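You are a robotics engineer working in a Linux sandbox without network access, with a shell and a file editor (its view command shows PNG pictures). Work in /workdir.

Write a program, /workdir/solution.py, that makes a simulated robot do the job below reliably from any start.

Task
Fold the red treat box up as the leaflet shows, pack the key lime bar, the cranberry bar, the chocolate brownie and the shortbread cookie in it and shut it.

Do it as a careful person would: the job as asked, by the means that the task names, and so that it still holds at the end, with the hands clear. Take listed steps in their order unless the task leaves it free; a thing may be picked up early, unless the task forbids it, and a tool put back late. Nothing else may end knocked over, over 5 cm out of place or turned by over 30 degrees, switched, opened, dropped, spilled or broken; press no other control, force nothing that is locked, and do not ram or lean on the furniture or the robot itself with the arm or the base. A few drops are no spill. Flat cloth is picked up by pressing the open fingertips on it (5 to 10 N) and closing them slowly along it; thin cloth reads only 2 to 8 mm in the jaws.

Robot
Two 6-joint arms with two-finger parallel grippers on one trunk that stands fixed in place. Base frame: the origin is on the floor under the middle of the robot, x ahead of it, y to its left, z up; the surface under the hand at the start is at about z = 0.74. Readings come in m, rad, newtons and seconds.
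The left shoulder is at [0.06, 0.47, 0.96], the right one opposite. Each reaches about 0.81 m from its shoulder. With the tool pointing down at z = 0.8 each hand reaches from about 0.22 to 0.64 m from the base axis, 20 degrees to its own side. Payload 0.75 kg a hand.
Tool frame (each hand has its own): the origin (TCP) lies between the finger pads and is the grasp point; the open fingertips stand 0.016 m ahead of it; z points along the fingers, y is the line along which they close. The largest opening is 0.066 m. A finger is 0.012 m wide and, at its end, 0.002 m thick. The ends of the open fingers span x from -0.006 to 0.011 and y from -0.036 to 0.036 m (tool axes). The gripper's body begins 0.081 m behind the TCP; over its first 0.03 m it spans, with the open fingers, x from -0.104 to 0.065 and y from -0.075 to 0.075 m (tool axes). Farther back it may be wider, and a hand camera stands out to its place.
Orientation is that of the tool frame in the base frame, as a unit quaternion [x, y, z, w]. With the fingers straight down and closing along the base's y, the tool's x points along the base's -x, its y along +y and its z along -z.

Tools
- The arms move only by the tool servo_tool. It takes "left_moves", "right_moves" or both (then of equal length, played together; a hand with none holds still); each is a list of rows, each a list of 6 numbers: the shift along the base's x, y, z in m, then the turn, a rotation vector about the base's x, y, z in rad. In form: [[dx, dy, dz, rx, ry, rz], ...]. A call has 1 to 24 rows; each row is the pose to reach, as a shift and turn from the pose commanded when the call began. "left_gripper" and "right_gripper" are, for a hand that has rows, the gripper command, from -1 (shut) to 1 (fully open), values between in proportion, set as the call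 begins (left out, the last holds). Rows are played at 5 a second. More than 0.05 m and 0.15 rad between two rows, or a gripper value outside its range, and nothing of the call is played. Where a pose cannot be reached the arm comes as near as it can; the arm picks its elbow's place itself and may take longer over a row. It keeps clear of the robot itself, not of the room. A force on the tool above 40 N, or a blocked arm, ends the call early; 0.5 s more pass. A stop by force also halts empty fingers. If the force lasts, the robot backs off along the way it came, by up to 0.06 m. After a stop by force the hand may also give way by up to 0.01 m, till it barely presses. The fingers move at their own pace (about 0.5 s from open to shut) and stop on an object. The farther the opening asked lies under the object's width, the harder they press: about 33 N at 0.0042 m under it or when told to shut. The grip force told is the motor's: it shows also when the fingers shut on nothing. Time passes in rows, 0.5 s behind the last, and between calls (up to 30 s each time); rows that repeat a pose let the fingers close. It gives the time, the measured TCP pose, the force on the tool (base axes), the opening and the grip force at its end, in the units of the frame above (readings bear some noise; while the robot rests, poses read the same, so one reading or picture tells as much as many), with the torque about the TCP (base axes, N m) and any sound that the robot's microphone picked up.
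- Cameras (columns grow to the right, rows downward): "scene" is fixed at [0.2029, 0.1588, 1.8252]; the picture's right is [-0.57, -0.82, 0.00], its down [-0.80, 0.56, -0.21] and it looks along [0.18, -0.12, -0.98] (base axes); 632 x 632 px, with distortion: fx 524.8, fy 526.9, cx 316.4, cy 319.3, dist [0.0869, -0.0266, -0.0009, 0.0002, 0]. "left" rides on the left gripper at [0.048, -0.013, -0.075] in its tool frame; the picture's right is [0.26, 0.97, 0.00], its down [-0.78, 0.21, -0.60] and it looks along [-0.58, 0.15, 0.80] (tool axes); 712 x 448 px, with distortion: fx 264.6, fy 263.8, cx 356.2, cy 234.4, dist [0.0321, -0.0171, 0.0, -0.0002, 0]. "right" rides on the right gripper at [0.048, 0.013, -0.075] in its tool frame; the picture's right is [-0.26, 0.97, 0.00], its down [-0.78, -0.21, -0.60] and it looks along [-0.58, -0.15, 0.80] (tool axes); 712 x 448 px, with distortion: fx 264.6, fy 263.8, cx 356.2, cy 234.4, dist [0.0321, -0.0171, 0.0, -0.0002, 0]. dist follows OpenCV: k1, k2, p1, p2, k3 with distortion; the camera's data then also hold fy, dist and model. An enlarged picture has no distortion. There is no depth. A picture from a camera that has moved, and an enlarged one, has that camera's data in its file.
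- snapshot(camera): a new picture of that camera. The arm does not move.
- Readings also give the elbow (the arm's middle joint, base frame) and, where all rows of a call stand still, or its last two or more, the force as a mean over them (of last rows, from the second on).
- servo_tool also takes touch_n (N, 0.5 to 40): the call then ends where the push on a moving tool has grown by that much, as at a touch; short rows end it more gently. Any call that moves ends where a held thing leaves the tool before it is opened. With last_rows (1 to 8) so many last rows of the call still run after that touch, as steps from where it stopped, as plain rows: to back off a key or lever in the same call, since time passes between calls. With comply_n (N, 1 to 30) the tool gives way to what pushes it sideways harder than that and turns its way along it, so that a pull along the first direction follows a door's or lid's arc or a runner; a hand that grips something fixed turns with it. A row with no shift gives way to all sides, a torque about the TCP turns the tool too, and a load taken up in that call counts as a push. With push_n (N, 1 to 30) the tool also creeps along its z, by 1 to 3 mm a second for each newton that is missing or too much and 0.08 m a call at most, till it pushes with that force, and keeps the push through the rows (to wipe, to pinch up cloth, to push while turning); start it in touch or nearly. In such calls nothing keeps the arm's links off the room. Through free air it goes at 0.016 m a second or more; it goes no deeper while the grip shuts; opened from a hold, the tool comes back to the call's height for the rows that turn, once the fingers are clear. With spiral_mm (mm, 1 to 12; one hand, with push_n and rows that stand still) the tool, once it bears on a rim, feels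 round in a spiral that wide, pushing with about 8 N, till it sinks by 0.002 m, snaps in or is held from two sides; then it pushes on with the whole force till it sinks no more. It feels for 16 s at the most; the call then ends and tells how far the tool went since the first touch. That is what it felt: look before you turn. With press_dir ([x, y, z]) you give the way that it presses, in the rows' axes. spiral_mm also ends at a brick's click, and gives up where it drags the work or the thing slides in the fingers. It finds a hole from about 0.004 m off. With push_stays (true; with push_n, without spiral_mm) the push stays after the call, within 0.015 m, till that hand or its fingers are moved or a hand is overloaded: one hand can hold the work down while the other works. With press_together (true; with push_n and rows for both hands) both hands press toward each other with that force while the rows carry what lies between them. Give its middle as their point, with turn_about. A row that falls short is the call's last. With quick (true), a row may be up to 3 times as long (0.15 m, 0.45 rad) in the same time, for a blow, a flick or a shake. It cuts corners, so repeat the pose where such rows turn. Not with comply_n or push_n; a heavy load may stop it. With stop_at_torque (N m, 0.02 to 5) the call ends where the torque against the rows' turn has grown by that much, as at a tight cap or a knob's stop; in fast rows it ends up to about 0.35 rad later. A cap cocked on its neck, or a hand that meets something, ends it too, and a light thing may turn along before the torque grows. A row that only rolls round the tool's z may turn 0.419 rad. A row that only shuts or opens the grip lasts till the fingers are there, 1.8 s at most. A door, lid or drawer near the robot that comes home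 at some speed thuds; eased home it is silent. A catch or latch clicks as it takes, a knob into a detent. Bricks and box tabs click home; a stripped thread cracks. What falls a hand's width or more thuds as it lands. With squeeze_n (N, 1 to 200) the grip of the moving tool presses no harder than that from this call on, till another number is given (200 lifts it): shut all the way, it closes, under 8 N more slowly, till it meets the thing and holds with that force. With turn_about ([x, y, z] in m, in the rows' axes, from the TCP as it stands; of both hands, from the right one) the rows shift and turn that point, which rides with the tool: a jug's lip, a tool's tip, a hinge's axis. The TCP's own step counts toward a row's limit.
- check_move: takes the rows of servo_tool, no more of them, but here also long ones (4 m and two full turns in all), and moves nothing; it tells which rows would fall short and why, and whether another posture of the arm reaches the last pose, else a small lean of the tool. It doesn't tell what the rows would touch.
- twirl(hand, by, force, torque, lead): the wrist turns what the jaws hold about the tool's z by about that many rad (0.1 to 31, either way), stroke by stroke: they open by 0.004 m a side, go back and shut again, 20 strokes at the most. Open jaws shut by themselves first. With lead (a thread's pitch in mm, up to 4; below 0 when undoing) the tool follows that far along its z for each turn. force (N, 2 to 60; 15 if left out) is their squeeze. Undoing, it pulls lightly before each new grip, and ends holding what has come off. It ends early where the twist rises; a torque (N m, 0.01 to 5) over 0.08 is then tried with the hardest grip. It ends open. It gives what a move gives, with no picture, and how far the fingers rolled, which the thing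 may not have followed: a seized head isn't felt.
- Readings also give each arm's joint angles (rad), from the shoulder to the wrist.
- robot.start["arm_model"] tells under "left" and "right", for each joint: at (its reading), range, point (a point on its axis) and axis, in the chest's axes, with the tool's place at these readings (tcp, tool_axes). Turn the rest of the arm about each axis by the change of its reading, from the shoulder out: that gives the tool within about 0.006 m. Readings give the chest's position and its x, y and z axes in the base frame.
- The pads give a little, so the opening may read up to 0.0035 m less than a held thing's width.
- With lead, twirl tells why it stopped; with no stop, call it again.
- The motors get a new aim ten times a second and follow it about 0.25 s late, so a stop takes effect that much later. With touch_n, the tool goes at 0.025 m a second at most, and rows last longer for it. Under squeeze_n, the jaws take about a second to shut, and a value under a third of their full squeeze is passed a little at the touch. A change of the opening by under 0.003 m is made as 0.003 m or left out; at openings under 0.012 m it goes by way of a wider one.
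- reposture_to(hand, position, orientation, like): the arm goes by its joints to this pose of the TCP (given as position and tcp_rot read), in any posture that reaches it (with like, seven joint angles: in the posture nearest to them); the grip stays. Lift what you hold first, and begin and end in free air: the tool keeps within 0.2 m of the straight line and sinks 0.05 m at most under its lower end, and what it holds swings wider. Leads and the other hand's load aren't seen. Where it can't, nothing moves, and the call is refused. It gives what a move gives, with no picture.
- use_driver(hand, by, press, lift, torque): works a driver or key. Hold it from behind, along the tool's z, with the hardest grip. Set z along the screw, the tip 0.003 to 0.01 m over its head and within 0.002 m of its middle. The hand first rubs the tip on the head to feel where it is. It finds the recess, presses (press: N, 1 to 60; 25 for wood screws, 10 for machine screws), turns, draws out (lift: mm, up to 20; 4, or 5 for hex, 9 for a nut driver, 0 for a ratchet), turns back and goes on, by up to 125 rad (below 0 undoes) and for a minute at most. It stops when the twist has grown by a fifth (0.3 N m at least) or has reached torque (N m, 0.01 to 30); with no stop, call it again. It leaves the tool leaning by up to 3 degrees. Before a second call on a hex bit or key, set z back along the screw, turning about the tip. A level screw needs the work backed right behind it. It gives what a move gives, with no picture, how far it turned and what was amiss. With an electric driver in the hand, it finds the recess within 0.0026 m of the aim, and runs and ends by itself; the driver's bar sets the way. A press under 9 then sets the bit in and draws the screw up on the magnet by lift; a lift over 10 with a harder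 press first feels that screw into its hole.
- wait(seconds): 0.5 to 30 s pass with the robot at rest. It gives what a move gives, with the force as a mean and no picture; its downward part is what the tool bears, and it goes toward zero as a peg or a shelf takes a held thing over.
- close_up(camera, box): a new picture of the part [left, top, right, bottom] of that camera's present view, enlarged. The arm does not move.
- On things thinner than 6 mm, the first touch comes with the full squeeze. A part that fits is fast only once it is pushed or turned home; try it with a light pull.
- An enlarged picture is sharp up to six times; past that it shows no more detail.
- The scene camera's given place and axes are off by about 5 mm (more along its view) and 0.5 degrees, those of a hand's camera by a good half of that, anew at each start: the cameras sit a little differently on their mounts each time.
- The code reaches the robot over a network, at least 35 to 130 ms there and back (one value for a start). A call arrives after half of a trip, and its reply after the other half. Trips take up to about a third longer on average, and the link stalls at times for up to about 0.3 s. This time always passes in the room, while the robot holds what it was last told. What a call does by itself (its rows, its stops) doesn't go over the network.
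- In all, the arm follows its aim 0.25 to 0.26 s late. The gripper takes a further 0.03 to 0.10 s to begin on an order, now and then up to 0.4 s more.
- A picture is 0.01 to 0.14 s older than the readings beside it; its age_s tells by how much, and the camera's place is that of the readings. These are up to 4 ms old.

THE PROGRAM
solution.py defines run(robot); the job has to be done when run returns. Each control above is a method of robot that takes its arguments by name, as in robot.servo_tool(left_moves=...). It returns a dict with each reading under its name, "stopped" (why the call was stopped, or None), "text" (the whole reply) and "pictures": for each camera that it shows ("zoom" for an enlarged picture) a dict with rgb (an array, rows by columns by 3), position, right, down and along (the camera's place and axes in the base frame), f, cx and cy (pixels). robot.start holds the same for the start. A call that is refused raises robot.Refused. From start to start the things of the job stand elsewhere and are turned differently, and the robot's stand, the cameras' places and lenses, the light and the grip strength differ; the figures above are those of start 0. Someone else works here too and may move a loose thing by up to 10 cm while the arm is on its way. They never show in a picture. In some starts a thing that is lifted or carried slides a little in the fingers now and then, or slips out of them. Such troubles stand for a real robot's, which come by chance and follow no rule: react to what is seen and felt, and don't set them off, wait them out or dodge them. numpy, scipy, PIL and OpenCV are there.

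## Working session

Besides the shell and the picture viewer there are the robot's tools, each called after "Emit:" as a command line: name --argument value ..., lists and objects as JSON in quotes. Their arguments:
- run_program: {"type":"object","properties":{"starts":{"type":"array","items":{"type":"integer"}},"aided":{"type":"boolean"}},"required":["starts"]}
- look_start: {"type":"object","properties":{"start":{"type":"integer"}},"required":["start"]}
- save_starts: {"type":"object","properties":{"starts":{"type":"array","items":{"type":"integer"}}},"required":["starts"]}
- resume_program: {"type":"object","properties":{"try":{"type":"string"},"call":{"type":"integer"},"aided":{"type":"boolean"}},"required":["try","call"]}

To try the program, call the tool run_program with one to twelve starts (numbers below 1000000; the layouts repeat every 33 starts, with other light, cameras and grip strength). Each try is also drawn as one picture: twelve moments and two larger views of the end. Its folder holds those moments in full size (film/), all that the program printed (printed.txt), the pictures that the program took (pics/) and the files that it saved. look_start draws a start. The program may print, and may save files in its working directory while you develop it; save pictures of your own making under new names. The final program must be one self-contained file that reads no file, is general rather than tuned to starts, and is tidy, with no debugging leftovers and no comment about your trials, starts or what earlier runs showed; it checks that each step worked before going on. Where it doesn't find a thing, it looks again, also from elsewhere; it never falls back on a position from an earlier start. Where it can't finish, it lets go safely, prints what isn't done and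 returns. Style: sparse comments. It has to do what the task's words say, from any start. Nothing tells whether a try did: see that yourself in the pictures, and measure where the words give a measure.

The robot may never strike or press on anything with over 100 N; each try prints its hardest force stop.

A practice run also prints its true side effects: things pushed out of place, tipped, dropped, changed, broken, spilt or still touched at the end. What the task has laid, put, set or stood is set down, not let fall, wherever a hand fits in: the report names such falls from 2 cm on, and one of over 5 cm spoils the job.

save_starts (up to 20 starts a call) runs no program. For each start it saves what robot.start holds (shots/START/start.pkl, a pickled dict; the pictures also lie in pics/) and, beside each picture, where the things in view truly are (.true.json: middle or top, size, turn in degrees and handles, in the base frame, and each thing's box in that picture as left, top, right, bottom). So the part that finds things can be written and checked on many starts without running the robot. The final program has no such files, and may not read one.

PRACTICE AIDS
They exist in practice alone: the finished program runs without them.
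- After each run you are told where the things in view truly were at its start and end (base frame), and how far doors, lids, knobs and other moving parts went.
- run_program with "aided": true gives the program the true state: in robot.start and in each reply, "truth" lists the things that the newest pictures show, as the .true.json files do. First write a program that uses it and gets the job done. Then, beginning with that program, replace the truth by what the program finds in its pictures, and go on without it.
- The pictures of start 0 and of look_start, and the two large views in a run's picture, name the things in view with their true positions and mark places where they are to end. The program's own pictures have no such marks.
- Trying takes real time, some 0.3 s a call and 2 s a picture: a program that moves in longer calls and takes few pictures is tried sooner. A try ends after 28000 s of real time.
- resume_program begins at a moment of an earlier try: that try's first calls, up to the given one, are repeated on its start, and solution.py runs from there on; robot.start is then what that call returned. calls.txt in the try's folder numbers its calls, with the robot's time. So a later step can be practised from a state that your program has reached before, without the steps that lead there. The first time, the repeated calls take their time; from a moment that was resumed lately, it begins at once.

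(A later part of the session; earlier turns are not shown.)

View /workdir/view/m.png

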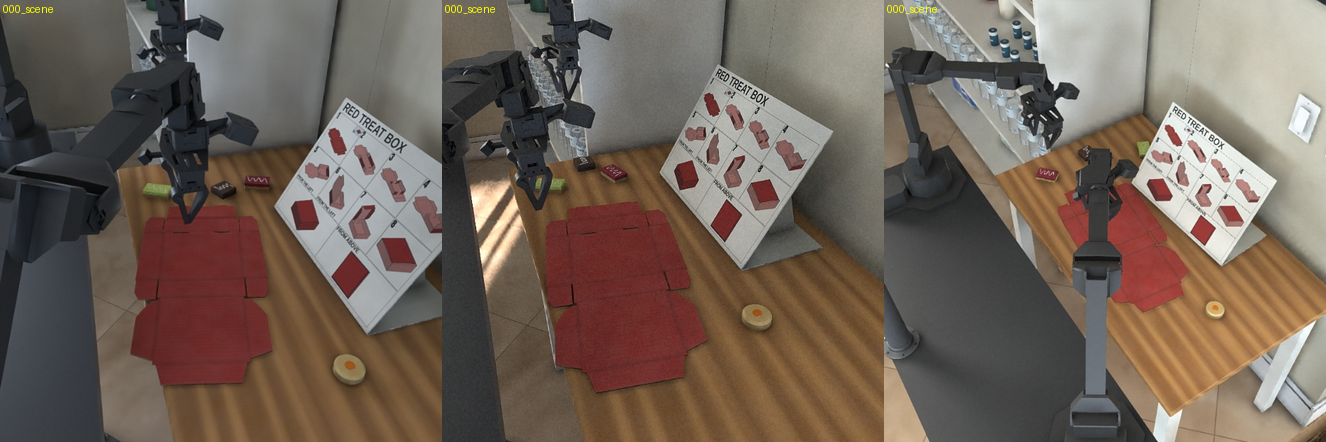

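```bash
cd /workdir && ls && wc -l lib/*.py && cat mk && ls runs/050_start12/pics | head -80
```

```text
__pycache__
exp
lib
mk
old
pics
runs
shots
solution.py
start0
tools
view
  326 lib/a_core.py
  304 lib/b_see.py
   97 lib/b_treat.py
  179 lib/c_bench.py
  289 lib/d_fold.py
  100 lib/dev.py
  186 lib/e_pack.py
  146 lib/f_job.py
   24 lib/k0.py
 1651 total
#!/bin/bash
# ./mk            final build;  ./mk exp/X.py   build with dev hooks
F="lib/a_core.py lib/b_see.py lib/b_treat.py lib/c_bench.py lib/d_fold.py lib/e_pack.py lib/f_job.py"
if [ $# = 0 ]; then cat $F > solution.py; else cat $F lib/dev.py "$@" > solution.py; fi
python3 -m pyflakes solution.py 2>/dev/null | head; python3 -m py_compile solution.py
000_left.json
000_left.png
000_right.json
000_right.png
000_scene.json
000_scene.png
001_scene.json
001_scene.png
002_zoom.json
002_zoom.png
005_scene.json
005_scene.png
006_zoom.json
006_zoom.png
008_left.json
008_left.png
011_left.json
011_left.png
013_left.json
013_left.png
018_left.json
018_left.png
023_left.json
023_left.png
025_left.json
025_left.png
027_left.json
027_left.png
030_left.json
030_left.png
032_left.json
032_left.png
035_left.json
035_left.png
037_right.json
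037_right.png
039_right.json
039_right.png
042_right.json
042_right.png
046_right.json
046_right.png
051_right.json
051_right.png
054_right.json
054_right.png
056_right.json
056_right.png
058_right.json
058_right.png
061_right.json
061_right.png
063_right.json
063_right.png
069_left.json
069_left.png
070_right.json
070_right.png
072_left.json
072_left.png
075_left.json
075_left.png
078_right.json
078_right.png
081_right.json
081_right.png
084_left.json
084_left.png
087_left.json
087_left.png
090_right.json
090_right.png
095_left.json
095_left.png
098_left.json
098_left.png
112_left.json
112_left.png
114_left.json
114_left.png
```

```bash
cd /workdir && cat lib/a_core.py lib/b_see.py
```

```text
"""Folds the red treat box, packs the four treats in it and shuts it."""
from collections import namedtuple
from itertools import product

import cv2
import numpy as np
from scipy.optimize import least_squares
from scipy.spatial.transform import Rotation

UP = np.array([0.0, 0.0, 1.0])
HANDS = ("left", "right")


class Trouble(Exception):
    """A step cannot be done."""


class Slip(Trouble):
    """What the fingers held has left them."""


class Refusal(Trouble):
    """The robot would not make a move."""


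def sin(degrees):
    return np.sin(np.radians(degrees))


def cos(degrees):
    return np.cos(np.radians(degrees))


def unit(v):
    v = np.asarray(v, float)
    return v / np.linalg.norm(v)


def cross(a, b):
    return np.array([a[1] * b[2] - a[2] * b[1], a[2] * b[0] - a[0] * b[2], a[0] * b[1] - a[1] * b[0]])


def rot(v):
    return cv2.Rodrigues(np.asarray(v, float))[0]


def rotvec(R):
    w = np.array([R[2, 1] - R[1, 2], R[0, 2] - R[2, 0], R[1, 0] - R[0, 1]]) / 2
    sine, cosine = np.linalg.norm(w), (np.trace(R) - 1) / 2
    if cosine < -0.9:
        return Rotation.from_matrix(R).as_rotvec()
    return w * (np.arctan2(sine, cosine) / sine if sine > 1e-9 else 1.0)


def orthonormal(M):
    U, _, V = np.linalg.svd(M)
    return U @ V


def frame(z, y):
    """Tool axes with the fingers along z, closing as nearly along y as can be."""
    z = unit(z)
    y = unit(np.asarray(y, float) - z * np.dot(y, z))
    return np.column_stack([cross(y, z), y, z])


# ---------------------------------------------------------------- arms

TIP = np.array([0.004, 0.0, 0.0165])
JOINTS = [0, 1, 3, 4, 5, 6]
# Joint servos: stiffness, sag under the arm's weight, and the dead band of their friction.
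STIFFNESS = np.array([120.0, 265.0, 227.0, 40.0, 120.0, 10.4])
SAG = np.array([[0, 3.46, -2.65, -0.9, -2.3, 0], [0, 2.2, 4.22, 6.2, 13.4, 0]]) / 1000
BAND = np.array([[5.8, 3.35, 10.7, 5.2, 3.3, 7.4], [0, 1.48, -0.4, 4.0, -1.5, 0]]) / 1000


class Pose:
    """Place of the fingertips' middle, the tool's axes, and the force to press with."""

    def __init__(self, p, R, force=(0, 0, 0)):
        self.p, self.R, self.force = np.array(p, float), R, np.array(force, float)

    def shifted(self, by):
        return Pose(self.p + by, self.R, self.force)

    def pressing(self, force):
        return Pose(self.p, self.R, force)

    def toward(self, other, part):
        return Pose(self.p + (other.p - self.p) * part, rot(rotvec(other.R @ self.R.T) * part) @ self.R,
                    self.force + (other.force - self.force) * part)


class Arm:
    """Kinematics of one arm. True angles are the motors' readings plus `offsets`."""

    UPPER, CRANK, FORE, TOOL = 0.30586, 0.19611, 0.3, 0.1997

    def __init__(self, name, start):
        model = start["arm_model"][name]
        self.name = name
        self.range = np.array(model["range"])[JOINTS]
        self.shoulder = np.array(model["point"][1]) + np.round(start["chest position"], 3)
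        self.sense = np.sign(model["axis"][0][2])
        self.offsets, self.shift = np.zeros(6), np.zeros(3)
        self.side, self.force = np.zeros(6), np.zeros(3)
        self.update(start)
        self.aim, self.command = self.read, self.measured
        camera, (p, R) = start["pictures"][name], self.chain(self.read)[:2]
        self.given_mount = (R.T @ (camera["position"] - p),
                            R.T @ orthonormal(np.column_stack([camera[k] for k in ("right", "down", "along")])))
        self.mount_error = np.zeros(6)

    def chain(self, q):
        """TCP place and axes, and each joint's axis and a point on it."""
        waist = rot(UP * self.sense * q[0])
        fore = waist @ rot([0, q[1] + q[2], 0])
        rolled = fore @ rot(UP * self.sense * q[3])
        R = rolled @ rot([0, q[4], 0]) @ rot(UP * self.sense * q[5])
        elbow = self.shoulder + waist @ [np.sin(q[1] + self.CRANK), 0, np.cos(q[1] + self.CRANK)] * self.UPPER
        wrist = elbow + fore[:, 2] * self.FORE
        axes = np.array([UP * self.sense, waist[:, 1], waist[:, 1], fore[:, 2] * self.sense, rolled[:, 1],
                         R[:, 2] * self.sense])
        return wrist + R[:, 2] * self.TOOL, R, axes, np.array([self.shoulder] * 2 + [elbow] + [wrist] * 3)

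    def pose(self, read):
        """True pose of the fingertips at these motor angles."""
        p, R = self.chain(read + self.offsets)[:2]
        return Pose(p + self.shift + R @ TIP, R)

    def camera(self, read):
        """True place and axes of the hand's camera at these motor angles."""
        p, R = self.chain(read + self.offsets)[:2]
        return (p + self.shift + R @ (self.given_mount[0] + self.mount_error[:3]),
                R @ rot(self.mount_error[3:]) @ self.given_mount[1])

    def calibrate(self, sightings):
        """Fits the arm's errors to sightings: motor angles, camera place, axes and their covariance."""
        prior = np.repeat([0.05, 0.015, 0.0035, 0.005], [6, 3, 3, 3])
        noise = np.diag(np.repeat([0.0005, 0.003], 3) ** 2)
        whiten = [np.linalg.inv(np.linalg.cholesky(s[3] + noise)) for s in sightings]

        def misfits(x):
            self.offsets, self.shift, self.mount_error = x[:6], x[6:9], x[9:]
            rows = []
            for (read, p, R, _), W in zip(sightings, whiten):
                place, axes = self.camera(read)
                rows.append(W @ np.r_[place - p, rotvec(axes @ R.T)])
            return np.r_[np.ravel(rows), x / prior]

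        x = least_squares(misfits, np.r_[self.offsets, self.shift, self.mount_error], x_scale=prior).x
        x = least_squares(misfits, x, x_scale=prior, loss="cauchy", f_scale=2).x
        return np.linalg.norm(misfits(x)[:-15].reshape(-1, 6), axis=1)

    def solve(self, pose, near=None):
        """Motor angles for a true pose, next to `near` or with the forearm least twisted; None if out of reach."""
        wrist = pose.p - pose.R @ (TIP + UP * self.TOOL) - self.shift - self.shoulder
        cosine = (wrist @ wrist - self.UPPER ** 2 - self.FORE ** 2) / (2 * self.UPPER * self.FORE)
        if abs(cosine) > 0.995:
            return None
        bend, heading = np.arccos(cosine), np.arctan2(wrist[1], wrist[0])
        upper = np.arctan2(np.hypot(*wrist[:2]), wrist[2]) - np.arctan2(
            self.FORE * np.sin(bend), self.UPPER + self.FORE * cosine)
        M = rot([0, -upper - bend, 0]) @ rot(-UP * heading) @ pose.R
        options = [np.array([heading * self.sense, upper - self.CRANK, bend + self.CRANK,
                             np.arctan2(s * M[1, 2], s * M[0, 2]) * self.sense, s * np.arccos(min(M[2, 2], 1.0)),
                             np.arctan2(s * M[2, 1], -s * M[2, 0]) * self.sense]) - self.offsets for s in (1, -1)]
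        options = [q for q in options if np.all(q > self.range[:, 0] + 0.05) and np.all(q < self.range[:, 1] - 0.05)
                   and (near is None or abs(q - near).max() < 0.9)]
        return min(options, key=lambda q: abs(q[3]) + 0.3 * abs(q[5]), default=None)

    def goal(self):
        return self.pose(self.aim).pressing(self.force)

    def actual(self):
        return self.pose(self.read)

    def weight(self, q):
        """Torque of the arm's own weight on each joint."""
        p, R, axes, points = self.chain(q)
        masses = ((1, (points[1] + points[2]) / 2, 0.8), (2, (points[2] + points[4]) / 2, 0.75),
                  (5, p - R @ [0.01, 0, 0.11], 0.8))
        torque = np.zeros(6)
        for last, centre, mass in masses:
            torque[:last + 1] += (np.cross(axes, centre - points) @ UP)[:last + 1] * -9.81 * mass
        return torque

    def lead(self, q, side, force):
        """The TCP pose to command so that the soft joints come to rest at q, pressing with force."""
        weight = self.weight(q)
        p, R, axes, points = self.chain(q)
        load = np.cross(axes, p + R @ TIP - points) @ force
        aim = q - SAG[0] - SAG[1] * weight + side * (BAND[0] + BAND[1] * abs(weight)) + load / STIFFNESS
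        return self.chain(np.clip(aim, self.range[:, 0] + 0.005, self.range[:, 1] - 0.005))[:2]

    def head_for(self, q, force):
        self.side = np.clip(self.side + (q - self.aim) / 0.002, -1, 1)
        self.aim, self.force, self.command = q, force, self.lead(q, self.side, force)
        return self.command

    def update(self, reply):
        self.opening = reply[self.name + "_gripper_width"]
        self.felt = np.array(reply[self.name + "_force"])
        self.measured = (np.array(reply[self.name + "_position"]),
                         Rotation.from_quat(reply[self.name + "_tcp_rot"]).as_matrix())
        coarse = np.array(reply[self.name + "_joint angles"])[JOINTS]
        # The position reads finer than the angles do.
        p, _, axes, points = self.chain(coarse)
        self.read = coarse + np.linalg.pinv(np.cross(axes, p - points).T, 1e-3) @ (self.measured[0] - p)


class Body:
    """Moves both arms along true poses, making up for sag and friction."""

    def __init__(self, robot):
        self.robot = robot
        self.arms = {hand: Arm(hand, robot.start) for hand in HANDS}
        self.reply, self.clicks = robot.start, 0

    def __getitem__(self, hand):
        return self.arms[hand]

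    def take(self, reply):
        self.reply = reply
        self.clicks += str(reply.get("heard")).count("click")
        for arm in self.arms.values():
            arm.update(reply)
        if reply["stopped"]:
            for arm in self.arms.values():
                arm.aim, arm.command, arm.force = arm.read, arm.measured, np.zeros(3)
            raise (Slip if "left the tool" in reply["stopped"] else Trouble)(reply["stopped"])

    def call(self, control, **arguments):
        try:
            self.take(getattr(self.robot, control)(**arguments))
        except self.robot.Refused as refusal:
            raise Refusal(refusal) from None

    def anchor(self, hand, q):
        """Goes to q by the joints, after which the commanded pose is known exactly."""
        arm = self[hand]
        side = np.where(abs(q - arm.read) > 0.02, np.sign(q - arm.read), arm.side)
        p, R = arm.lead(q, side, np.zeros(3))
        self.call("reposture_to", hand=hand, position=p.tolist(), like=np.insert(q, 2, 0).tolist(),
                  orientation=Rotation.from_matrix(R).as_quat().tolist())
        arm.aim, arm.command, arm.side, arm.force = q, (p, R), side, np.zeros(3)

    def travel(self, hand, q):
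        """Goes to q through free air, by way of higher postures where the straight way dips or is refused."""
        arm = self[hand]
        for rise in (0, 0.1, 0.2, 0.3, 0.45):
            higher = np.eye(6)[1] * -rise
            way = [arm.read, arm.read + higher, q + higher, q] if rise else [arm.read, q]
            heights = [arm.pose(a + (b - a) * part).p[2] for a, b in zip(way, way[1:]) for part in np.linspace(0, 1, 9)]
            if min(heights) > min(heights[0], heights[-1]) - 0.008:
                try:
                    for goal in way[1:]:
                        self.anchor(hand, goal)
                    return
                except Refusal:
                    pass
        raise Trouble(f"the {hand} arm finds no way")

    def trace(self, hand, legs, start=None):
        """Rows (angles, force) for straight legs, each a Pose or (Pose, metres a row)."""
        arm = self[hand]
        q, force = (arm.aim, arm.force) if start is None else start
        here, rows = arm.pose(q).pressing(force), []
        for leg in legs:
            to, step = leg if isinstance(leg, tuple) else (leg, 0.035)
            count = max(1, int(np.ceil(max(np.linalg.norm(to.p - here.p) / step,
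                                           np.linalg.norm(rotvec(to.R @ here.R.T)) / min(0.12, step * 15),
                                           np.linalg.norm(to.force - here.force) / 6) - 0.01)))
            for i in range(1, count + 1):
                pose = here.toward(to, i / count)
                q = arm.solve(pose, q)
                if q is None:
                    raise Trouble(f"the {hand} hand cannot reach {np.round(pose.p, 3)}")
                rows.append((q, pose.force))
            here = to
        return rows

    def open(self, hand, opening):
        if abs(self[hand].opening - opening) > 0.002:
            self.play({}, {hand: opening}, squeeze_n=200)

    def grip(self, hand, opening, force, rows=5):
        self.play({hand: [(self[hand].aim, self[hand].force)] * rows}, {hand: opening}, slips=True, squeeze_n=force)

    def move(self, grip=None, **legs):
        self.play({hand: self.trace(hand, way) for hand, way in legs.items()}, grip)

    def play(self, rows, grip=None, slips=False, **options):
        """Plays rows of one or both arms; the shorter list waits at its end."""
        rows = dict(rows)
        for hand in grip or {}:
            options[hand + "_gripper"] = float(np.clip(grip[hand] / 0.033 - 1, -1, 1))
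            rows.setdefault(hand, [(self[hand].aim, self[hand].force)])
        commands, origins = [], {hand: self[hand].command for hand in rows}
        for i in range(max(len(way) for way in rows.values())):
            ends = {hand: (self[hand].command, self[hand].head_for(*way[min(i, len(way) - 1)]))
                    for hand, way in rows.items()}
            count = 1 + int(max(max(np.linalg.norm(b[0] - a[0]) / 0.049, np.linalg.norm(rotvec(b[1] @ a[1].T)) / 0.145)
                                for a, b in ends.values()))
            commands += [{hand: (a[0] + (b[0] - a[0]) * part, rot(rotvec(b[1] @ a[1].T) * part) @ a[1])
                          for hand, (a, b) in ends.items()} for part in np.arange(1, count + 1) / count]
        for first in range(0, len(commands), 24):
            batch = commands[first:first + 24]
            moves = {hand + "_moves": [np.r_[row[hand][0] - p, rotvec(row[hand][1] @ R.T)].tolist() for row in batch]
                     for hand, (p, R) in origins.items()}
            origins = batch[-1]
            try:
                self.call("servo_tool", **moves, **options)
            except Slip:
                if not slips:
                    raise
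                break
            options = {}

    def wait(self, seconds):
        self.call("wait", seconds=seconds)

    def look(self, camera, box=None):
        if box is None:
            return self.robot.snapshot(camera=camera)["pictures"][camera]
        return self.robot.close_up(camera=camera, box=[int(v) for v in box])["pictures"]["zoom"]


# ---------------------------------------------------------------- the box and its pictures

TABLE, CARD = 0.74, 0.003
SIDES = {1: "near", -1: "far"}


def panel_table():
    """Name: parent, outward direction and distance of the crease, and outline on the flat blank (mm)."""
    def whole(half):
        return half + [(-x, y) for x, y in half[::-1]]

    panels = {
        "floor": (None, (0, 0), 0, whole([(86.5, -81.5), (86.5, 81.5)])),
        "front": ("floor", (0, -1), 81.5, whole([(86.5, -81.5), (86.5, -129.6)])),
        "top": ("front", (0, -1), 129.6, whole([(83.5, -129.6), (83.1, -136.4)])),
< truncated 94 characters >, (62.4, -184.4),
                                               (32.4, -184.4), (29.3, -181.3)])),
        "back": ("floor", (0, 1), 81.5, whole([(86.1, 81.5), (86.1, 129.5)])),
        "lid": ("back", (0, 1), 129.5, whole([(82.6, 129.5), (82.6, 282.7)])),
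        "flap": ("lid", (0, 1), 282.7, whole([(76.6, 282.7), (64.8, 321.3)]))}
    for s, side in SIDES.items():
        for name, parent, way, crease, outline in (
                ("side", "floor", (s, 0), 86.5, [(86.5, -78.1), (133.7, -78.1), (133.7, 78.1), (86.5, 78.1)]),
                ("front ear", side + " side", (0, -1), 78.1,
                 [(89.5, -78.1), (131.7, -78.1), (131.7, -117.5), (121.6, -137.1), (89.5, -137.1)]),
                ("back ear", side + " side", (0, 1), 78.1,
                 [(89.5, 78.1), (131.9, 78.1), (131.9, 112.3), (121.7, 132.7), (89.5, 132.7)]),
                ("wing", "lid", (s, 0), 81.9, [(82.6, 135.6), (89.5, 137.3), (97, 142), (105.6, 151.3), (113.5, 163.3),
                                               (121.3, 179), (121.3, 259), (82.6, 275.3)])):
            panels[f"{side} {name}"] = (parent, way, crease, [(s * x, y) for x, y in outline])
    return {name: (parent, np.array([*way, 0.0]), crease / 1000, np.array(outline) / 1000)
            for name, (parent, way, crease, outline) in panels.items()}


PANELS = panel_table()
NAMES = list(PANELS)


def label_map():
    labels = np.full((2400, 1200), -1, np.int16)
    for i, (_, _, _, outline) in enumerate(PANELS.values()):
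        cv2.fillPoly(labels, [np.round((outline + [0.15, 0.25]) * 4000).astype(np.int32)], i)
    return labels


def edge_samples():
    """Points on the panels' edges, the edges' directions, and the panels' numbers."""
    rows = []
    for i, (_, _, _, outline) in enumerate(PANELS.values()):
        for a, b in zip(outline, np.roll(outline, 1, 0)):
            length = np.linalg.norm(b - a)
            for part in np.arange(0.003, length - 0.0025, 0.004) / length:
                rows += [[*(a + (b - a) * part), z, *unit(b - a), 0, i] for z in (0, CARD)]
    rows = np.array(rows)
    return rows[:, :3], rows[:, 3:6], rows[:, 6].astype(int)


LABELS = label_map()
EDGE_POINTS, EDGE_WAYS, EDGE_PANELS = edge_samples()


class Box:
    """Place of the floor's middle, its axes (x to the near side, y to the lid) and the creases' angles."""

    def __init__(self, p, R, angles=None):
        self.p, self.R, self.angles = np.array(p, float), R, dict.fromkeys(NAMES, 0.0) | (angles or {})

    @property
    def yaw(self):
        return np.arctan2(self.R[1, 0], self.R[0, 0]) % (2 * np.pi)

    def at(self, x, y, z=0):
        return self.p + self.R @ [x, y, z] / 1000

    def way(self, x, y, z=0):
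        return self.R @ np.array([x, y, z], float)

    def local(self, p):
        return (p - self.p) @ self.R * 1000

    def folded(self, angles):
        return Box(self.p, self.R, self.angles | angles)

    def frames(self):
        """For each panel: its turn and shift from the flat blank, and its crease's axis and a point on it."""
        frames = {"floor": (self.R, self.p, None, None)}
        for name, (parent, way, crease, _) in list(PANELS.items())[1:]:
            R, t = frames[parent][:2]
            axis, pivot = cross(way, UP), way * crease + UP * CARD / 2
            turn = rot(axis * np.radians(self.angles[name]))
            frames[name] = (R @ turn, t + R @ (pivot - turn @ pivot), R @ axis, t + R @ pivot)
        return frames

    def slabs(self):
        """For each panel, the corners of its two faces."""
        return [np.vstack([np.c_[outline, np.full(len(outline), z)] for z in (0, CARD)]) @ R.T + t
                for (R, t, _, _), (_, _, _, outline) in zip(self.frames().values(), PANELS.values())]

    def cloud(self):
        """Points all over the card."""
        labels = LABELS[::20, ::20]
        return np.vstack([(np.argwhere(labels == i)[:, ::-1] * 0.005 - [0.15, 0.25]) @ R[:, :2].T + t
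                          for i, (R, t, _, _) in enumerate(self.frames().values())])

    def hits(self, origin, rays):
        """For each ray, the number of the first panel that it meets (or -1), and how many ray lengths away."""
        first, reach = np.full(len(rays), -1), np.full(len(rays), np.inf)
        for i, (R, t, _, _) in enumerate(self.frames().values()):
            start, ways = (origin - t) @ R, rays @ R
            for z in (0, CARD / 2, CARD):
                s = (z - start[2]) / (ways[:, 2] + 1e-12)
                cell = np.clip(np.round((start[:2] + s[:, None] * ways[:, :2] + [0.15, 0.25]) * 4000), 0, [1199, 2399])
                met = (LABELS[cell[:, 1].astype(int), cell[:, 0].astype(int)] == i) & (s > 0) & (s < reach)
                first[met], reach[met] = i, s[met]
        return first, reach


def redness(rgb):
    """About 0.75 on the red card, and about 0.1 on wood and on all that is grey."""
    logs = np.log(rgb + 6.0)
    return logs[..., 0] - 1.5 * logs[..., 1] + 0.5 * logs[..., 2]


def backdrop(rgb):
    """Where the colour is too warm or too bright to be the robot's."""
    return (np.log((rgb[..., 0] + 6) / (rgb[..., 2] + 6)) > 0.25) | (rgb.mean(-1) > 90)


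def card_votes(rgb):
    """1 on the card, -1 beside it, and 0 where the robot may hide it."""
    return np.where(redness(rgb) > 0.42, 1, -1.0 * backdrop(rgb)).astype(np.float32)


def painted(shape, hulls):
    """A picture that is 1 within the convex hull of each set of pixels."""
    mask = np.zeros(shape, np.uint8)
    for pixels in hulls:
        cv2.fillConvexPoly(mask, cv2.convexHull(np.round(pixels * 16).astype(np.int32)), 1, shift=4)
    return mask.astype(np.float32)


class View:
    """A picture and its camera."""

    def __init__(self, picture):
        self.picture = picture
        self.R = orthonormal(np.column_stack([picture[k] for k in ("right", "down", "along")]))
        self.p = np.array(picture["position"], float)
        self.rgb = cv2.GaussianBlur(picture["rgb"].astype(np.float32), (0, 0), 0.8)
        self.votes = card_votes(self.rgb)

    def project(self, points):
        """Pixels of points; far outside the picture for those behind the camera."""
        local, lens = (np.asarray(points) - self.p) @ self.R, self.picture
        x, y = np.moveaxis(local[..., :2] / np.maximum(local[..., 2:], 1e-4), -1, 0)
        k1, k2, p1, p2 = lens.get("dist", [0] * 4)[:4]
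        r2 = np.minimum(x * x + y * y, 2.8 if lens["f"] < 400 else 1.2)
        gain = 1 + k1 * r2 + k2 * r2 * r2
        x, y = x * gain + 2 * p1 * x * y + p2 * (r2 + 2 * x * x), y * gain + p1 * (r2 + 2 * y * y) + 2 * p2 * x * y
        pixels = np.stack([lens["f"] * x + lens["cx"], lens.get("fy", lens["f"]) * y + lens["cy"]], -1)
        return np.where(local[..., 2:] > 0.01, np.clip(pixels, -9999, 9999), -9999)

    def shows(self, pixels, margin=3):
        return np.all((pixels > margin) & (pixels < np.array(self.rgb.shape[1::-1]) - margin - 1), -1)

    def colours(self, pixels):
        return cv2.remap(self.rgb, *np.moveaxis(pixels.astype(np.float32), -1, 0), cv2.INTER_LINEAR)

    def silhouette(self, box):
        hulls = [self.project(corners) for corners in box.slabs()]
        return painted(self.votes.shape, [pixels for pixels in hulls if abs(pixels).max() < 2000])

    def outline_misfit(self, box, reach):
        """Points of the box's silhouette with their outward normals, panels, pixels a metre,
        and how many pixels farther out the picture shows the edge (nan where it shows none)."""
        frames = list(box.frames().values())
        R, t = (np.array([f[k] for f in frames])[EDGE_PANELS] for k in (0, 1))
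        points, ways = np.einsum("nij,nj->ni", R, EDGE_POINTS) + t, np.einsum("nij,nj->ni", R, EDGE_WAYS)
        keep = self.shows(self.project(points))
        points, ways, panels = points[keep], ways[keep], EDGE_PANELS[keep]
        rays = points - self.p
        normals = np.cross(rays, ways)
        normals /= np.linalg.norm(normals, axis=1)[:, None] + 1e-12
        wide = np.maximum(np.linalg.norm(rays, axis=1)[:, None] * 4 / self.picture["f"], 0.004)
        free = box.hits(self.p, np.vstack([rays + normals * by for by in (0.0005, wide, -0.0005, -wide)]))[0] < 0
        free = free.reshape(2, 2, -1).all(1)
        keep = free[0] != free[1]
        points, ways, panels, normals = (a[keep] for a in (points, ways, panels, normals * (free[0] * 2 - 1)[:, None]))
        if not len(points):
            return points, normals, panels, np.zeros(0), np.zeros(0)
        pixels = self.project(points)
        across = (self.project(points + ways * 1e-4) - pixels)[:, ::-1] * [-1, 1]
        across /= np.linalg.norm(across, axis=1)[:, None] + 1e-12
        gains = ((self.project(points + normals * 1e-4) - pixels) * across).sum(1) * 1e4
        across, gains = across * np.sign(gains)[:, None], abs(gains)
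        steps = np.arange(-reach - 3, reach + 3.1, 0.5)
        line = pixels[:, None] + steps[:, None] * across[:, None]
        colours = self.colours(line)
        red, signal = redness(colours), colours[..., 0] - 1.35 * colours[..., 1]
        valid = (red[:, :-12] > 0.45) & (red[:, 12:] < 0.4) & (backdrop(colours) & self.shows(line))[:, 12:]
        score = np.where(valid, signal[:, 4:-8] - signal[:, 8:-4], 0) * np.exp(-0.5 * (steps[6:-6] / reach) ** 2)
        best, rows = score.argmax(1), np.arange(len(points))
        near = best[:, None] + 6 + np.arange(-4, 5)
        slopes = np.maximum(signal[rows[:, None], near - 1] - signal[rows[:, None], near + 1], 0) ** 2 + 1e-9
        misfit = (slopes * steps[near]).sum(1) / slopes.sum(1)
        return points, normals, panels, gains, np.where(score[rows, best] > 4, misfit, np.nan)


def robust_step(J, misfit, prior, behind, scale):
    """Least squares that heeds outliers less and less; gives the step, its information and the inliers."""
    step = np.zeros(len(prior))
    for width in scale * np.array([3, 2, 1.4, 1, 1, 1]):
        weights = 1 / (1 + ((misfit - J @ step) / width) ** 2) ** 2 / scale ** 2
        information = J.T @ (J * weights[:, None]) + np.diag(prior ** -2.0)
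        step = np.linalg.solve(information, J.T @ (weights * misfit) + behind / prior ** 2)
    return step, information, abs(misfit - J @ step) < 1.5 * scale


def fit_view(view, box, reaches=(36, 28, 20, 12, 6, 4, 3, 3)):
    """Moves the view's camera till the box's outline fits. Gives the fit's information and its inliers."""
    information, inliers = np.zeros((6, 6)), np.zeros(0)
    for reach in reaches:
        points, normals, _, gains, misfit = view.outline_misfit(box, reach)
        found = np.isfinite(misfit)
        J = -np.hstack([normals, np.cross(points - view.p, normals)])[found] * gains[found, None]
        step, information, inliers = robust_step(J, misfit[found], np.repeat([0.004, 0.03], 3), 0, max(0.6, reach / 5))
        view.p, view.R = view.p + step[:3], rot(step[3:]) @ view.R
    return information, int(inliers.sum())


def top_view(view, z, xs, ys):
    """The picture as seen from straight above on the plane z, and where that is within the picture."""
    pixels = view.project(np.stack(np.broadcast_arrays(xs[:, None], ys[None, :], z), -1))
    return view.colours(pixels), view.shows(pixels)


def find_box(views, box, turns):
    """The box shifted over the table, and turned by one of these angles, so that it best covers the red in the views.
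    Also gives the share of it that was seen."""
    cell, span = 0.005, 100
    xs, ys = np.arange(-0.3, 1.2, cell), np.arange(-0.8, 0.9, cell)
    votes = [card_votes(colours) * seen for colours, seen in (top_view(view, TABLE + CARD, xs, ys) for view in views)]
    best = (-np.inf, None)
    for turn in np.radians(turns):
        probe, scores, area = Box(box.p, rot(UP * turn) @ box.R, box.angles), 0, 0
        for view, vote in zip(views, votes):
            shadows = [view.p + (corners - view.p) * (view.p[2] - TABLE - CARD) / (view.p[2] - corners[:, 2:])
                       for corners in probe.slabs()]
            shape = painted((2 * span + 1,) * 2, [(shadow - box.p)[:, 1::-1] / cell + span for shadow in shadows])
            rim = cv2.dilate(shape, np.ones((7, 7))) - shape
            scores += cv2.matchTemplate(vote, shape, cv2.TM_CCORR) - cv2.matchTemplate(np.maximum(vote, 0), rim, cv2.TM_CCORR)
            area += shape.sum()
        i, j = np.unravel_index(scores.argmax(), scores.shape)
        if scores[i, j] / area > best[0]:
            best = (scores[i, j] / area, Box([xs[i + span], ys[j + span], TABLE], probe.R, box.angles))
    return best[1], best[0]


def mismatch(views, box):
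    """The share of the box's silhouette in which the views show something else."""
    masks = [view.silhouette(box) > 0 for view in views]
    return sum((view.votes[mask] < 0).sum() for view, mask in zip(views, masks)) / (1 + sum(map(np.sum, masks)))


def gauge(views, box, name, low, high):
    """The angle of this crease that fits the views best; the present one where they cannot tell."""
    def fit(angle):
        trial = box.folded({name: angle})
        return sum((view.silhouette(trial) * view.votes).sum() for view in views) - abs(angle - box.angles[name]) * 0.6

    return max(range(low, high + 1, 3), key=fit)


def fit_box(views, box, creases=(), shift=0.01, turn=0.08, bend=15, reaches=(16, 10, 6, 4, 3, 3)):
    """The box moved on the table, and with these creases bent, so that its outline fits the views.
    Also gives the spread of x, y, yaw and the angles, and the number of inliers."""
    prior, moved = np.array([shift, shift, turn] + [bend] * len(creases), float), np.zeros(3 + len(creases))
    for reach in reaches:
        frames, rows, misfits = box.frames(), [], []
        for view in views:
            points, normals, panels, gains, misfit = view.outline_misfit(box, reach)
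            columns = [normals[:, 0], normals[:, 1], np.cross(points - box.p, normals)[:, 2]]
            for name in creases:
                axis, pivot = frames[name][2:]
                columns.append(np.cross(points - pivot, normals) @ axis * np.radians(carried(name)[panels]))
            found = np.isfinite(misfit)
            rows.append((np.array(columns) * gains).T[found])
            misfits.append(misfit[found])
        step, information, inliers = robust_step(np.vstack(rows), np.concatenate(misfits), prior, -moved,
                                                 max(1.0, reach / 4))
        moved += step
        box = Box(box.p + [*step[:2], 0], rot(UP * step[2]) @ box.R,
                  box.angles | {name: box.angles[name] + by for name, by in zip(creases, step[3:])})
    return box, np.sqrt(np.diag(np.linalg.inv(information))), int(inliers.sum())


def carried(crease):
    """For each panel, 1 if it moves with this crease."""
    def hangs_on(name):
        return name is not None and (name == crease or hangs_on(PANELS[name][0]))

    return np.array([float(hangs_on(name)) for name in NAMES])
```

```bash
cd /workdir && cat lib/b_treat.py lib/c_bench.py
```

```text
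# ---------------------------------------------------------------- the treats in pictures

# Colours against the wood's, as the logarithms of red over green, blue over green, and green.
SHADES = {"wood": (0, 0, 0), "card": (0.52, 0.33, -0.46), "grey": (-0.32, 0.44, -0.3), "jam": (0.28, -0.66, 0.04),
          "key lime bar": (-0.37, -0.21, 0.6), "cranberry bar": (0.52, 0.53, -0.68),
          "chocolate brownie": (-0.05, 0.28, -0.6), "shortbread cookie": (-0.13, 0, 0.39)}
# Length, width, the depth of the coloured layer, and the place in the box (mm).
TREATS = {"key lime bar": (66, 40, 8, (-38, -28)), "cranberry bar": (66, 40, 8, (38, -28)),
          "chocolate brownie": (48, 48, 18, (-34, 37)), "shortbread cookie": (50, 50, 12, (33, 39))}
TALL = 0.018


class Treat:
    """Place of the middle of a treat's foot, and the heading of its length (rad)."""

    def __init__(self, name, p, yaw=0.0):
        self.name, self.p, self.yaw = name, np.array(p, float), yaw
        self.length, self.width, self.layer = np.array(TREATS[name][:3]) / 1000
        self.round = "cookie" in name

    def outline(self, margin=0.0):
        if self.round:
            around = np.arange(0, 360, 15)
            return self.p[:2] + np.c_[cos(around), sin(around)] * (self.width / 2 + margin)
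        corners = np.array([[1, 1], [-1, 1], [-1, -1], [1, -1]]) * (np.array([self.length, self.width]) / 2 + margin)
        return self.p[:2] + corners @ rot(UP * self.yaw)[:2, :2].T


def log_colours(rgb):
    logs = np.log(rgb + 6.0)
    return np.stack([logs[..., 0] - logs[..., 1], logs[..., 2] - logs[..., 1], logs[..., 1]], -1)


def wood_colour(view):
    colours, seen = top_view(view, TABLE, np.arange(0.3, 0.7, 0.005), np.arange(-0.42, 0.5, 0.005))
    logs = log_colours(colours[seen])
    wooden = (abs(logs[:, 0] - 0.28) < 0.15) & (abs(logs[:, 1] + 0.42) < 0.2)
    return np.median(logs[wooden], 0) if wooden.sum() > 50 else np.array([0.29, -0.4, 4.5])


def shares(colours, wood):
    """For each of the shades, how likely each pixel is to be of it."""
    logs = log_colours(colours) - wood
    fits = {name: np.exp(-0.5 * (((logs - shade) / [0.07, 0.11, 1.5 if name == "grey" else 0.33]) ** 2).sum(-1))
            for name, shade in SHADES.items()}
    total = sum(fits.values()) + 0.004
    return {name: (fit / total).astype(np.float32) for name, fit in fits.items()}


def stencil(outline, cell, span):
    """The convex hull of these points around (0, 0) as a picture."""
    mask = np.zeros((2 * span + 1,) * 2, np.uint8)
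    hull = cv2.convexHull(np.round((outline[:, ::-1] / cell + span) * 16).astype(np.int32))
    return cv2.fillConvexPoly(mask, hull, 255, cv2.LINE_AA, 4).astype(np.float32) / 255


def match_treat(view, name, box, low, high, z, cell, yaws):
    """The best match for the treat with its middle between these corners, and its score (up to 1)."""
    span = int(0.065 / cell)
    xs, ys = (np.arange(a / cell - span, b / cell + span) * cell for a, b in zip(low, high))
    colours, seen = top_view(view, z + TALL, xs, ys)
    share, probe = shares(colours, wood_colour(view)), Treat(name, np.zeros(3))
    # Red away from the box is not card.
    pixels = view.project(np.stack(np.broadcast_arrays(xs[:, None], ys[None, :], z + TALL), -1)).astype(np.float32)
    stray = share["card"] * (cv2.remap(cv2.dilate(view.silhouette(box), np.ones((7, 7))), pixels, None, cv2.INTER_NEAREST) == 0)
    share["card"], share["cranberry bar"] = share["card"] - stray, share["cranberry bar"] + stray
    blue = np.log(colours[..., 2] + 6)
    icing = cv2.morphologyEx(blue, cv2.MORPH_TOPHAT, np.ones((int(0.006 / cell) * 2 + 1,) * 2)) > 0.22
    topping = (share["jam"] if probe.round else icing.astype(np.float32)) * seen
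    body, ground = share[name] * seen, (share["wood"] + share["card"]) * seen
    votes = np.maximum(body, topping * 0.6) - ground * (1 - topping)
    middle = (np.array(low) + high) / 2
    smear = (view.p[:2] - middle) / (view.p[2] - z) * probe.layer * (cell < 0.002)
    best = (-np.inf, None)
    for probe.yaw in [0.0] if probe.round else yaws:
        core, inside, outside = (stencil(np.vstack([probe.outline(margin), probe.outline(margin) + smear * (margin >= 0)]),
                                         cell, span) for margin in (-0.016 if probe.round else -0.009, 0, 0.014))
        rim = outside - inside
        sums = [cv2.matchTemplate(image, shape / shape.sum(), cv2.TM_CCORR) for image, shape in (
            (votes, inside), (body, rim), (body, inside), (ground, rim), (topping, core))]
        scores = sums[0] - sums[1] * rim.sum() / inside.sum() + sums[4] * 0.3 * probe.round
        if cell > 0.002:
            scores *= np.minimum(sums[2] * 2.5, 1) * np.minimum(sums[3] * 2, 1) * np.minimum(0.55 + sums[4] * 3, 1)
        i, j = np.unravel_index(scores.argmax(), scores.shape)
        if scores[i, j] > best[0]:
            best = (scores[i, j], Treat(name, [xs[i + span], ys[j + span], z], probe.yaw))
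    return best[1], best[0]


def find_treat(view, name, box, near=None, reach=0.14, z=TABLE):
    """The treat in this view, within reach of a place or anywhere on the table, and how sure that is (0 to 1)."""
    low, high = ((0.22, -0.52), (0.86, 0.62)) if near is None else (near[:2] - reach, near[:2] + reach)
    treat, score = match_treat(view, name, box, low, high, z, 0.003, np.radians(np.arange(0, 180, 15)))
    yaws = treat.yaw + np.radians(np.arange(-24, 25, 3))
    return match_treat(view, name, box, treat.p[:2] - 0.016, treat.p[:2] + 0.016, z, 0.001, yaws)[0], score


# ---------------------------------------------------------------- looking and basic moves

PLACE = Box([0.415, 0.085, TABLE], rot(UP * np.pi))
OTHER = {"left": "right", "right": "left"}
INWARD = {"left": 1, "right": -1}
MAP_X, MAP_Y = np.arange(0.2, 0.9, 0.005), np.arange(-0.6, 0.7, 0.005)


def leaning(arm, p, tilt, aside=0, roll=0):
    """Tool axes at p, tilted away from the shoulder and to the left, then rolled (degrees)."""
    out = unit((p - arm.shoulder) * [1, 1, 0])
    left = cross(UP, out)
    z = unit(out * np.tan(np.radians(tilt)) + left * np.tan(np.radians(aside)) - UP)
    return rot(-z * np.radians(roll)) @ frame(z, left)


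def touching(p, axes, force=(0, 0, 0)):
    """The pose at which the lower corner of slanted fingertips is as high as p."""
    return Pose(p + UP * 0.0045 * abs(axes[2, 0]), axes, force)


class Bench:
    """Both arms, their cameras, and what is known of the box and the treats."""

    def __init__(self, robot):
        self.body = Body(robot)
        self.box, self.treats, self.views = PLACE, {}, []
        self.table = np.zeros((len(MAP_X), len(MAP_Y)), np.uint8)

    def view(self, camera, part=None):
        """A new picture, with a hand's camera where it truly is."""
        view = View(self.body.look(camera, part))
        if camera in HANDS:
            arm = self.body[camera]
            view.p, view.R = arm.camera(arm.read)
        return view

    def chart(self, view):
        """Adds to the map of where the table is open from above."""
        colours, seen = top_view(view, TABLE, MAP_X, MAP_Y)
        wood = seen & (shares(colours, wood_colour(view))["wood"] > 0.5)
        self.table |= cv2.morphologyEx(wood.astype(np.uint8), cv2.MORPH_OPEN, np.ones((5, 5)))
        things = [corners[:, :2] for corners in self.box.slabs()] + [treat.outline(0.012) for treat in self.treats.values()]
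        self.table |= painted(self.table.shape, [(xy - [MAP_X[0], MAP_Y[0]])[:, ::-1] / 0.005 for xy in things]) > 0

    def margins(self, points):
        """How far within the open table these places are; negative beyond it."""
        table = cv2.morphologyEx(self.table, cv2.MORPH_CLOSE, np.ones((7, 7)))
        depth = cv2.distanceTransform(table, cv2.DIST_L2, 3) - cv2.distanceTransform(1 - table, cv2.DIST_L2, 3)
        cells = np.clip(np.round((points[..., :2] - [MAP_X[0], MAP_Y[0]]) / 0.005), 0, np.array(table.shape) - 1).astype(int)
        return depth[cells[..., 0], cells[..., 1]] * 0.005

    def rest(self, *hands):
        """Parks the hands beyond the box's ends, from where their cameras see all of it."""
        for hand in hands:
            arm = self.body[hand]
            q = arm.solve(Pose(PLACE.at(0, 315 * -INWARD[hand] + 130 * (hand == "right"), 210),
                               frame(-UP, PLACE.way(-INWARD[hand], 0))))
            if abs(q - arm.read).max() > 0.04:
                self.body.travel(hand, q)

    def stand_back(self):
        """Lets go of the box and brings both hands to rest."""
        for hand in HANDS:
            arm = self.body[hand]
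            for _ in range(3):
                try:
                    if arm.actual().p[2] < TABLE + 0.06:
                        if 0.004 < arm.opening < 0.03:
                            self.body.open(hand, 0.04)
                        self.lift(hand)
                    self.rest(hand)
                    self.body.open(hand, 0)
                    break
                except Trouble as trouble:
                    print(f"the {hand} hand is held up: {trouble}")

    def attempt(self, what, action, done, tries=4):
        """Repeats an action till it is seen to have worked."""
        for count in range(tries):
            try:
                action(count)
            except Trouble as trouble:
                print(f"{what}: {trouble}")
            self.stand_back()
            if done():
                return
        raise Trouble(f"could not {what}")

    def survey(self):
        """Finds the flat box with the scene camera, before and after the arms have moved."""
        views = []
        for _ in range(2):
            whole = self.view("scene")
            corners = whole.project([[x, y, TABLE] for x in (0.2, 0.68) for y in (-0.32, 0.42)])
            part = np.clip([corners.min(0), corners.max(0)], 0, np.array(whole.rgb.shape[1::-1]) - 1).ravel()
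            views += [whole, self.view("scene", part)]
            self.rest(*HANDS[::-1])
        self.box, share = find_box(views[::2], PLACE, range(-90, 90, 3))
        if share < 0.3:
            self.box, share = find_box([self.view(hand) for hand in HANDS], PLACE, range(-90, 90, 3))
            if share < 0.3:
                raise Trouble("the flat box was not found")
        self.box = fit_box(views[1::2], self.box, reaches=(16, 10, 6, 4, 3, 3))[0]
        for view in views[::2]:
            self.chart(view)

    def calibrate(self, hand):
        """Finds the arm's errors from pictures of the flat box. Tells whether they agree."""
        arm, sightings, misfits, turn = self.body[hand], [], np.zeros(0), INWARD[hand]
        postures = [arm.aim]
        for along, height, tilt, aside, roll in (
                (60, 0.2, 0, 0, 0), (60, 0.12, 25, 20, -40), (20, 0.16, 15, -25, -85), (40, 0.1, 35, 0, -15),
                (0, 0.13, 20, 25, 45), (30, 0.17, 10, 0, 90), (60, 0.1, 0, -20, 30), (0, 0.2, 30, 0, 140),
                (-30, 0.09, 30, 0, 0)):
            target = self.box.at(0, 40 - turn * along)
            for extra in range(0, 30, 5):
                R = leaning(arm, target, tilt + extra, turn * aside, turn * roll)
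                sight = R @ unit([-0.2, 0, 1])
                q = arm.solve(Pose(np.minimum(target + sight * height / sight[2], [0.46, 1, 2]), R))
                if q is not None and abs(q[4]) > 0.25:
                    postures.insert(-1, q)
                    break
        self.body.open(hand, 0.066)
        for q in postures:
            self.body.travel(hand, q)
            view = self.view(hand)
            information, count = fit_view(view, self.box, (36, 28, 20, 12, 6, 4, 3, 3)[min(len(sightings), 2):])
            if count > 60:
                sightings.append((arm.read, view.p, view.R, np.linalg.inv(information)))
                misfits = arm.calibrate(sightings)
        return (misfits < 4).sum() >= 7

    def locate(self):
        """Finds the box anew in both hands' pictures."""
        self.views = [self.view(hand) for hand in HANDS]
        self.refit()
        if mismatch(self.views, self.box) > 0.06:
            self.box = find_box(self.views, self.box, range(-48, 49, 4))[0]
            self.refit()

    def refit(self):
        bent = [name for name in NAMES if self.box.angles[name]]
        box = fit_box(self.views, self.box, bent, bend=8, reaches=(12, 8, 5, 3, 3))[0]
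        self.box = Box(box.p, box.R, self.box.angles)

    def stands(self, name, angle, slack, low=0):
        """Whether the last pictures show this crease within slack of the angle, or past it."""
        self.box.angles[name] = angle
        seen = gauge(self.views, self.box, name, low, angle + 15)
        if seen < angle - slack:
            self.box.angles[name] = seen
        self.refit()
        return seen >= angle - slack

    def tool(self, lean_x, lean_y, camera):
        """Tool axes with the fingers slanted along the box's x and y (degrees), the hand camera on that side."""
        fingers = self.box.way(*np.tan(np.radians([lean_x, lean_y])), -1)
        return frame(fingers, cross(fingers, self.box.way(*camera)))

    def approach(self, hand, pose, opening, height=0.05):
        """Brings the hand over the pose, with its fingers this far apart."""
        q = self.body[hand].solve(pose.shifted(UP * height))
        if q is None:
            raise Trouble(f"the {hand} hand cannot reach {np.round(pose.p, 3)}")
        self.body.open(hand, opening)
        self.body.travel(hand, q)

    def press(self, force, **poses):
        self.body.move(**{hand: [pose.shifted(UP * 0.008), (pose, 0.004), pose.pressing(-UP * force)]
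                          for hand, pose in poses.items()})

    def lift(self, *hands, height=0.07):
        """Eases off where the hands are, and raises them."""
        spots = {hand: Pose(self.body[hand].actual().p, self.body[hand].goal().R) for hand in hands}
        self.body.move(**{hand: [here, (here.shifted(UP * 0.008), 0.004), here.shifted(UP * height)]
                          for hand, here in spots.items()})
```

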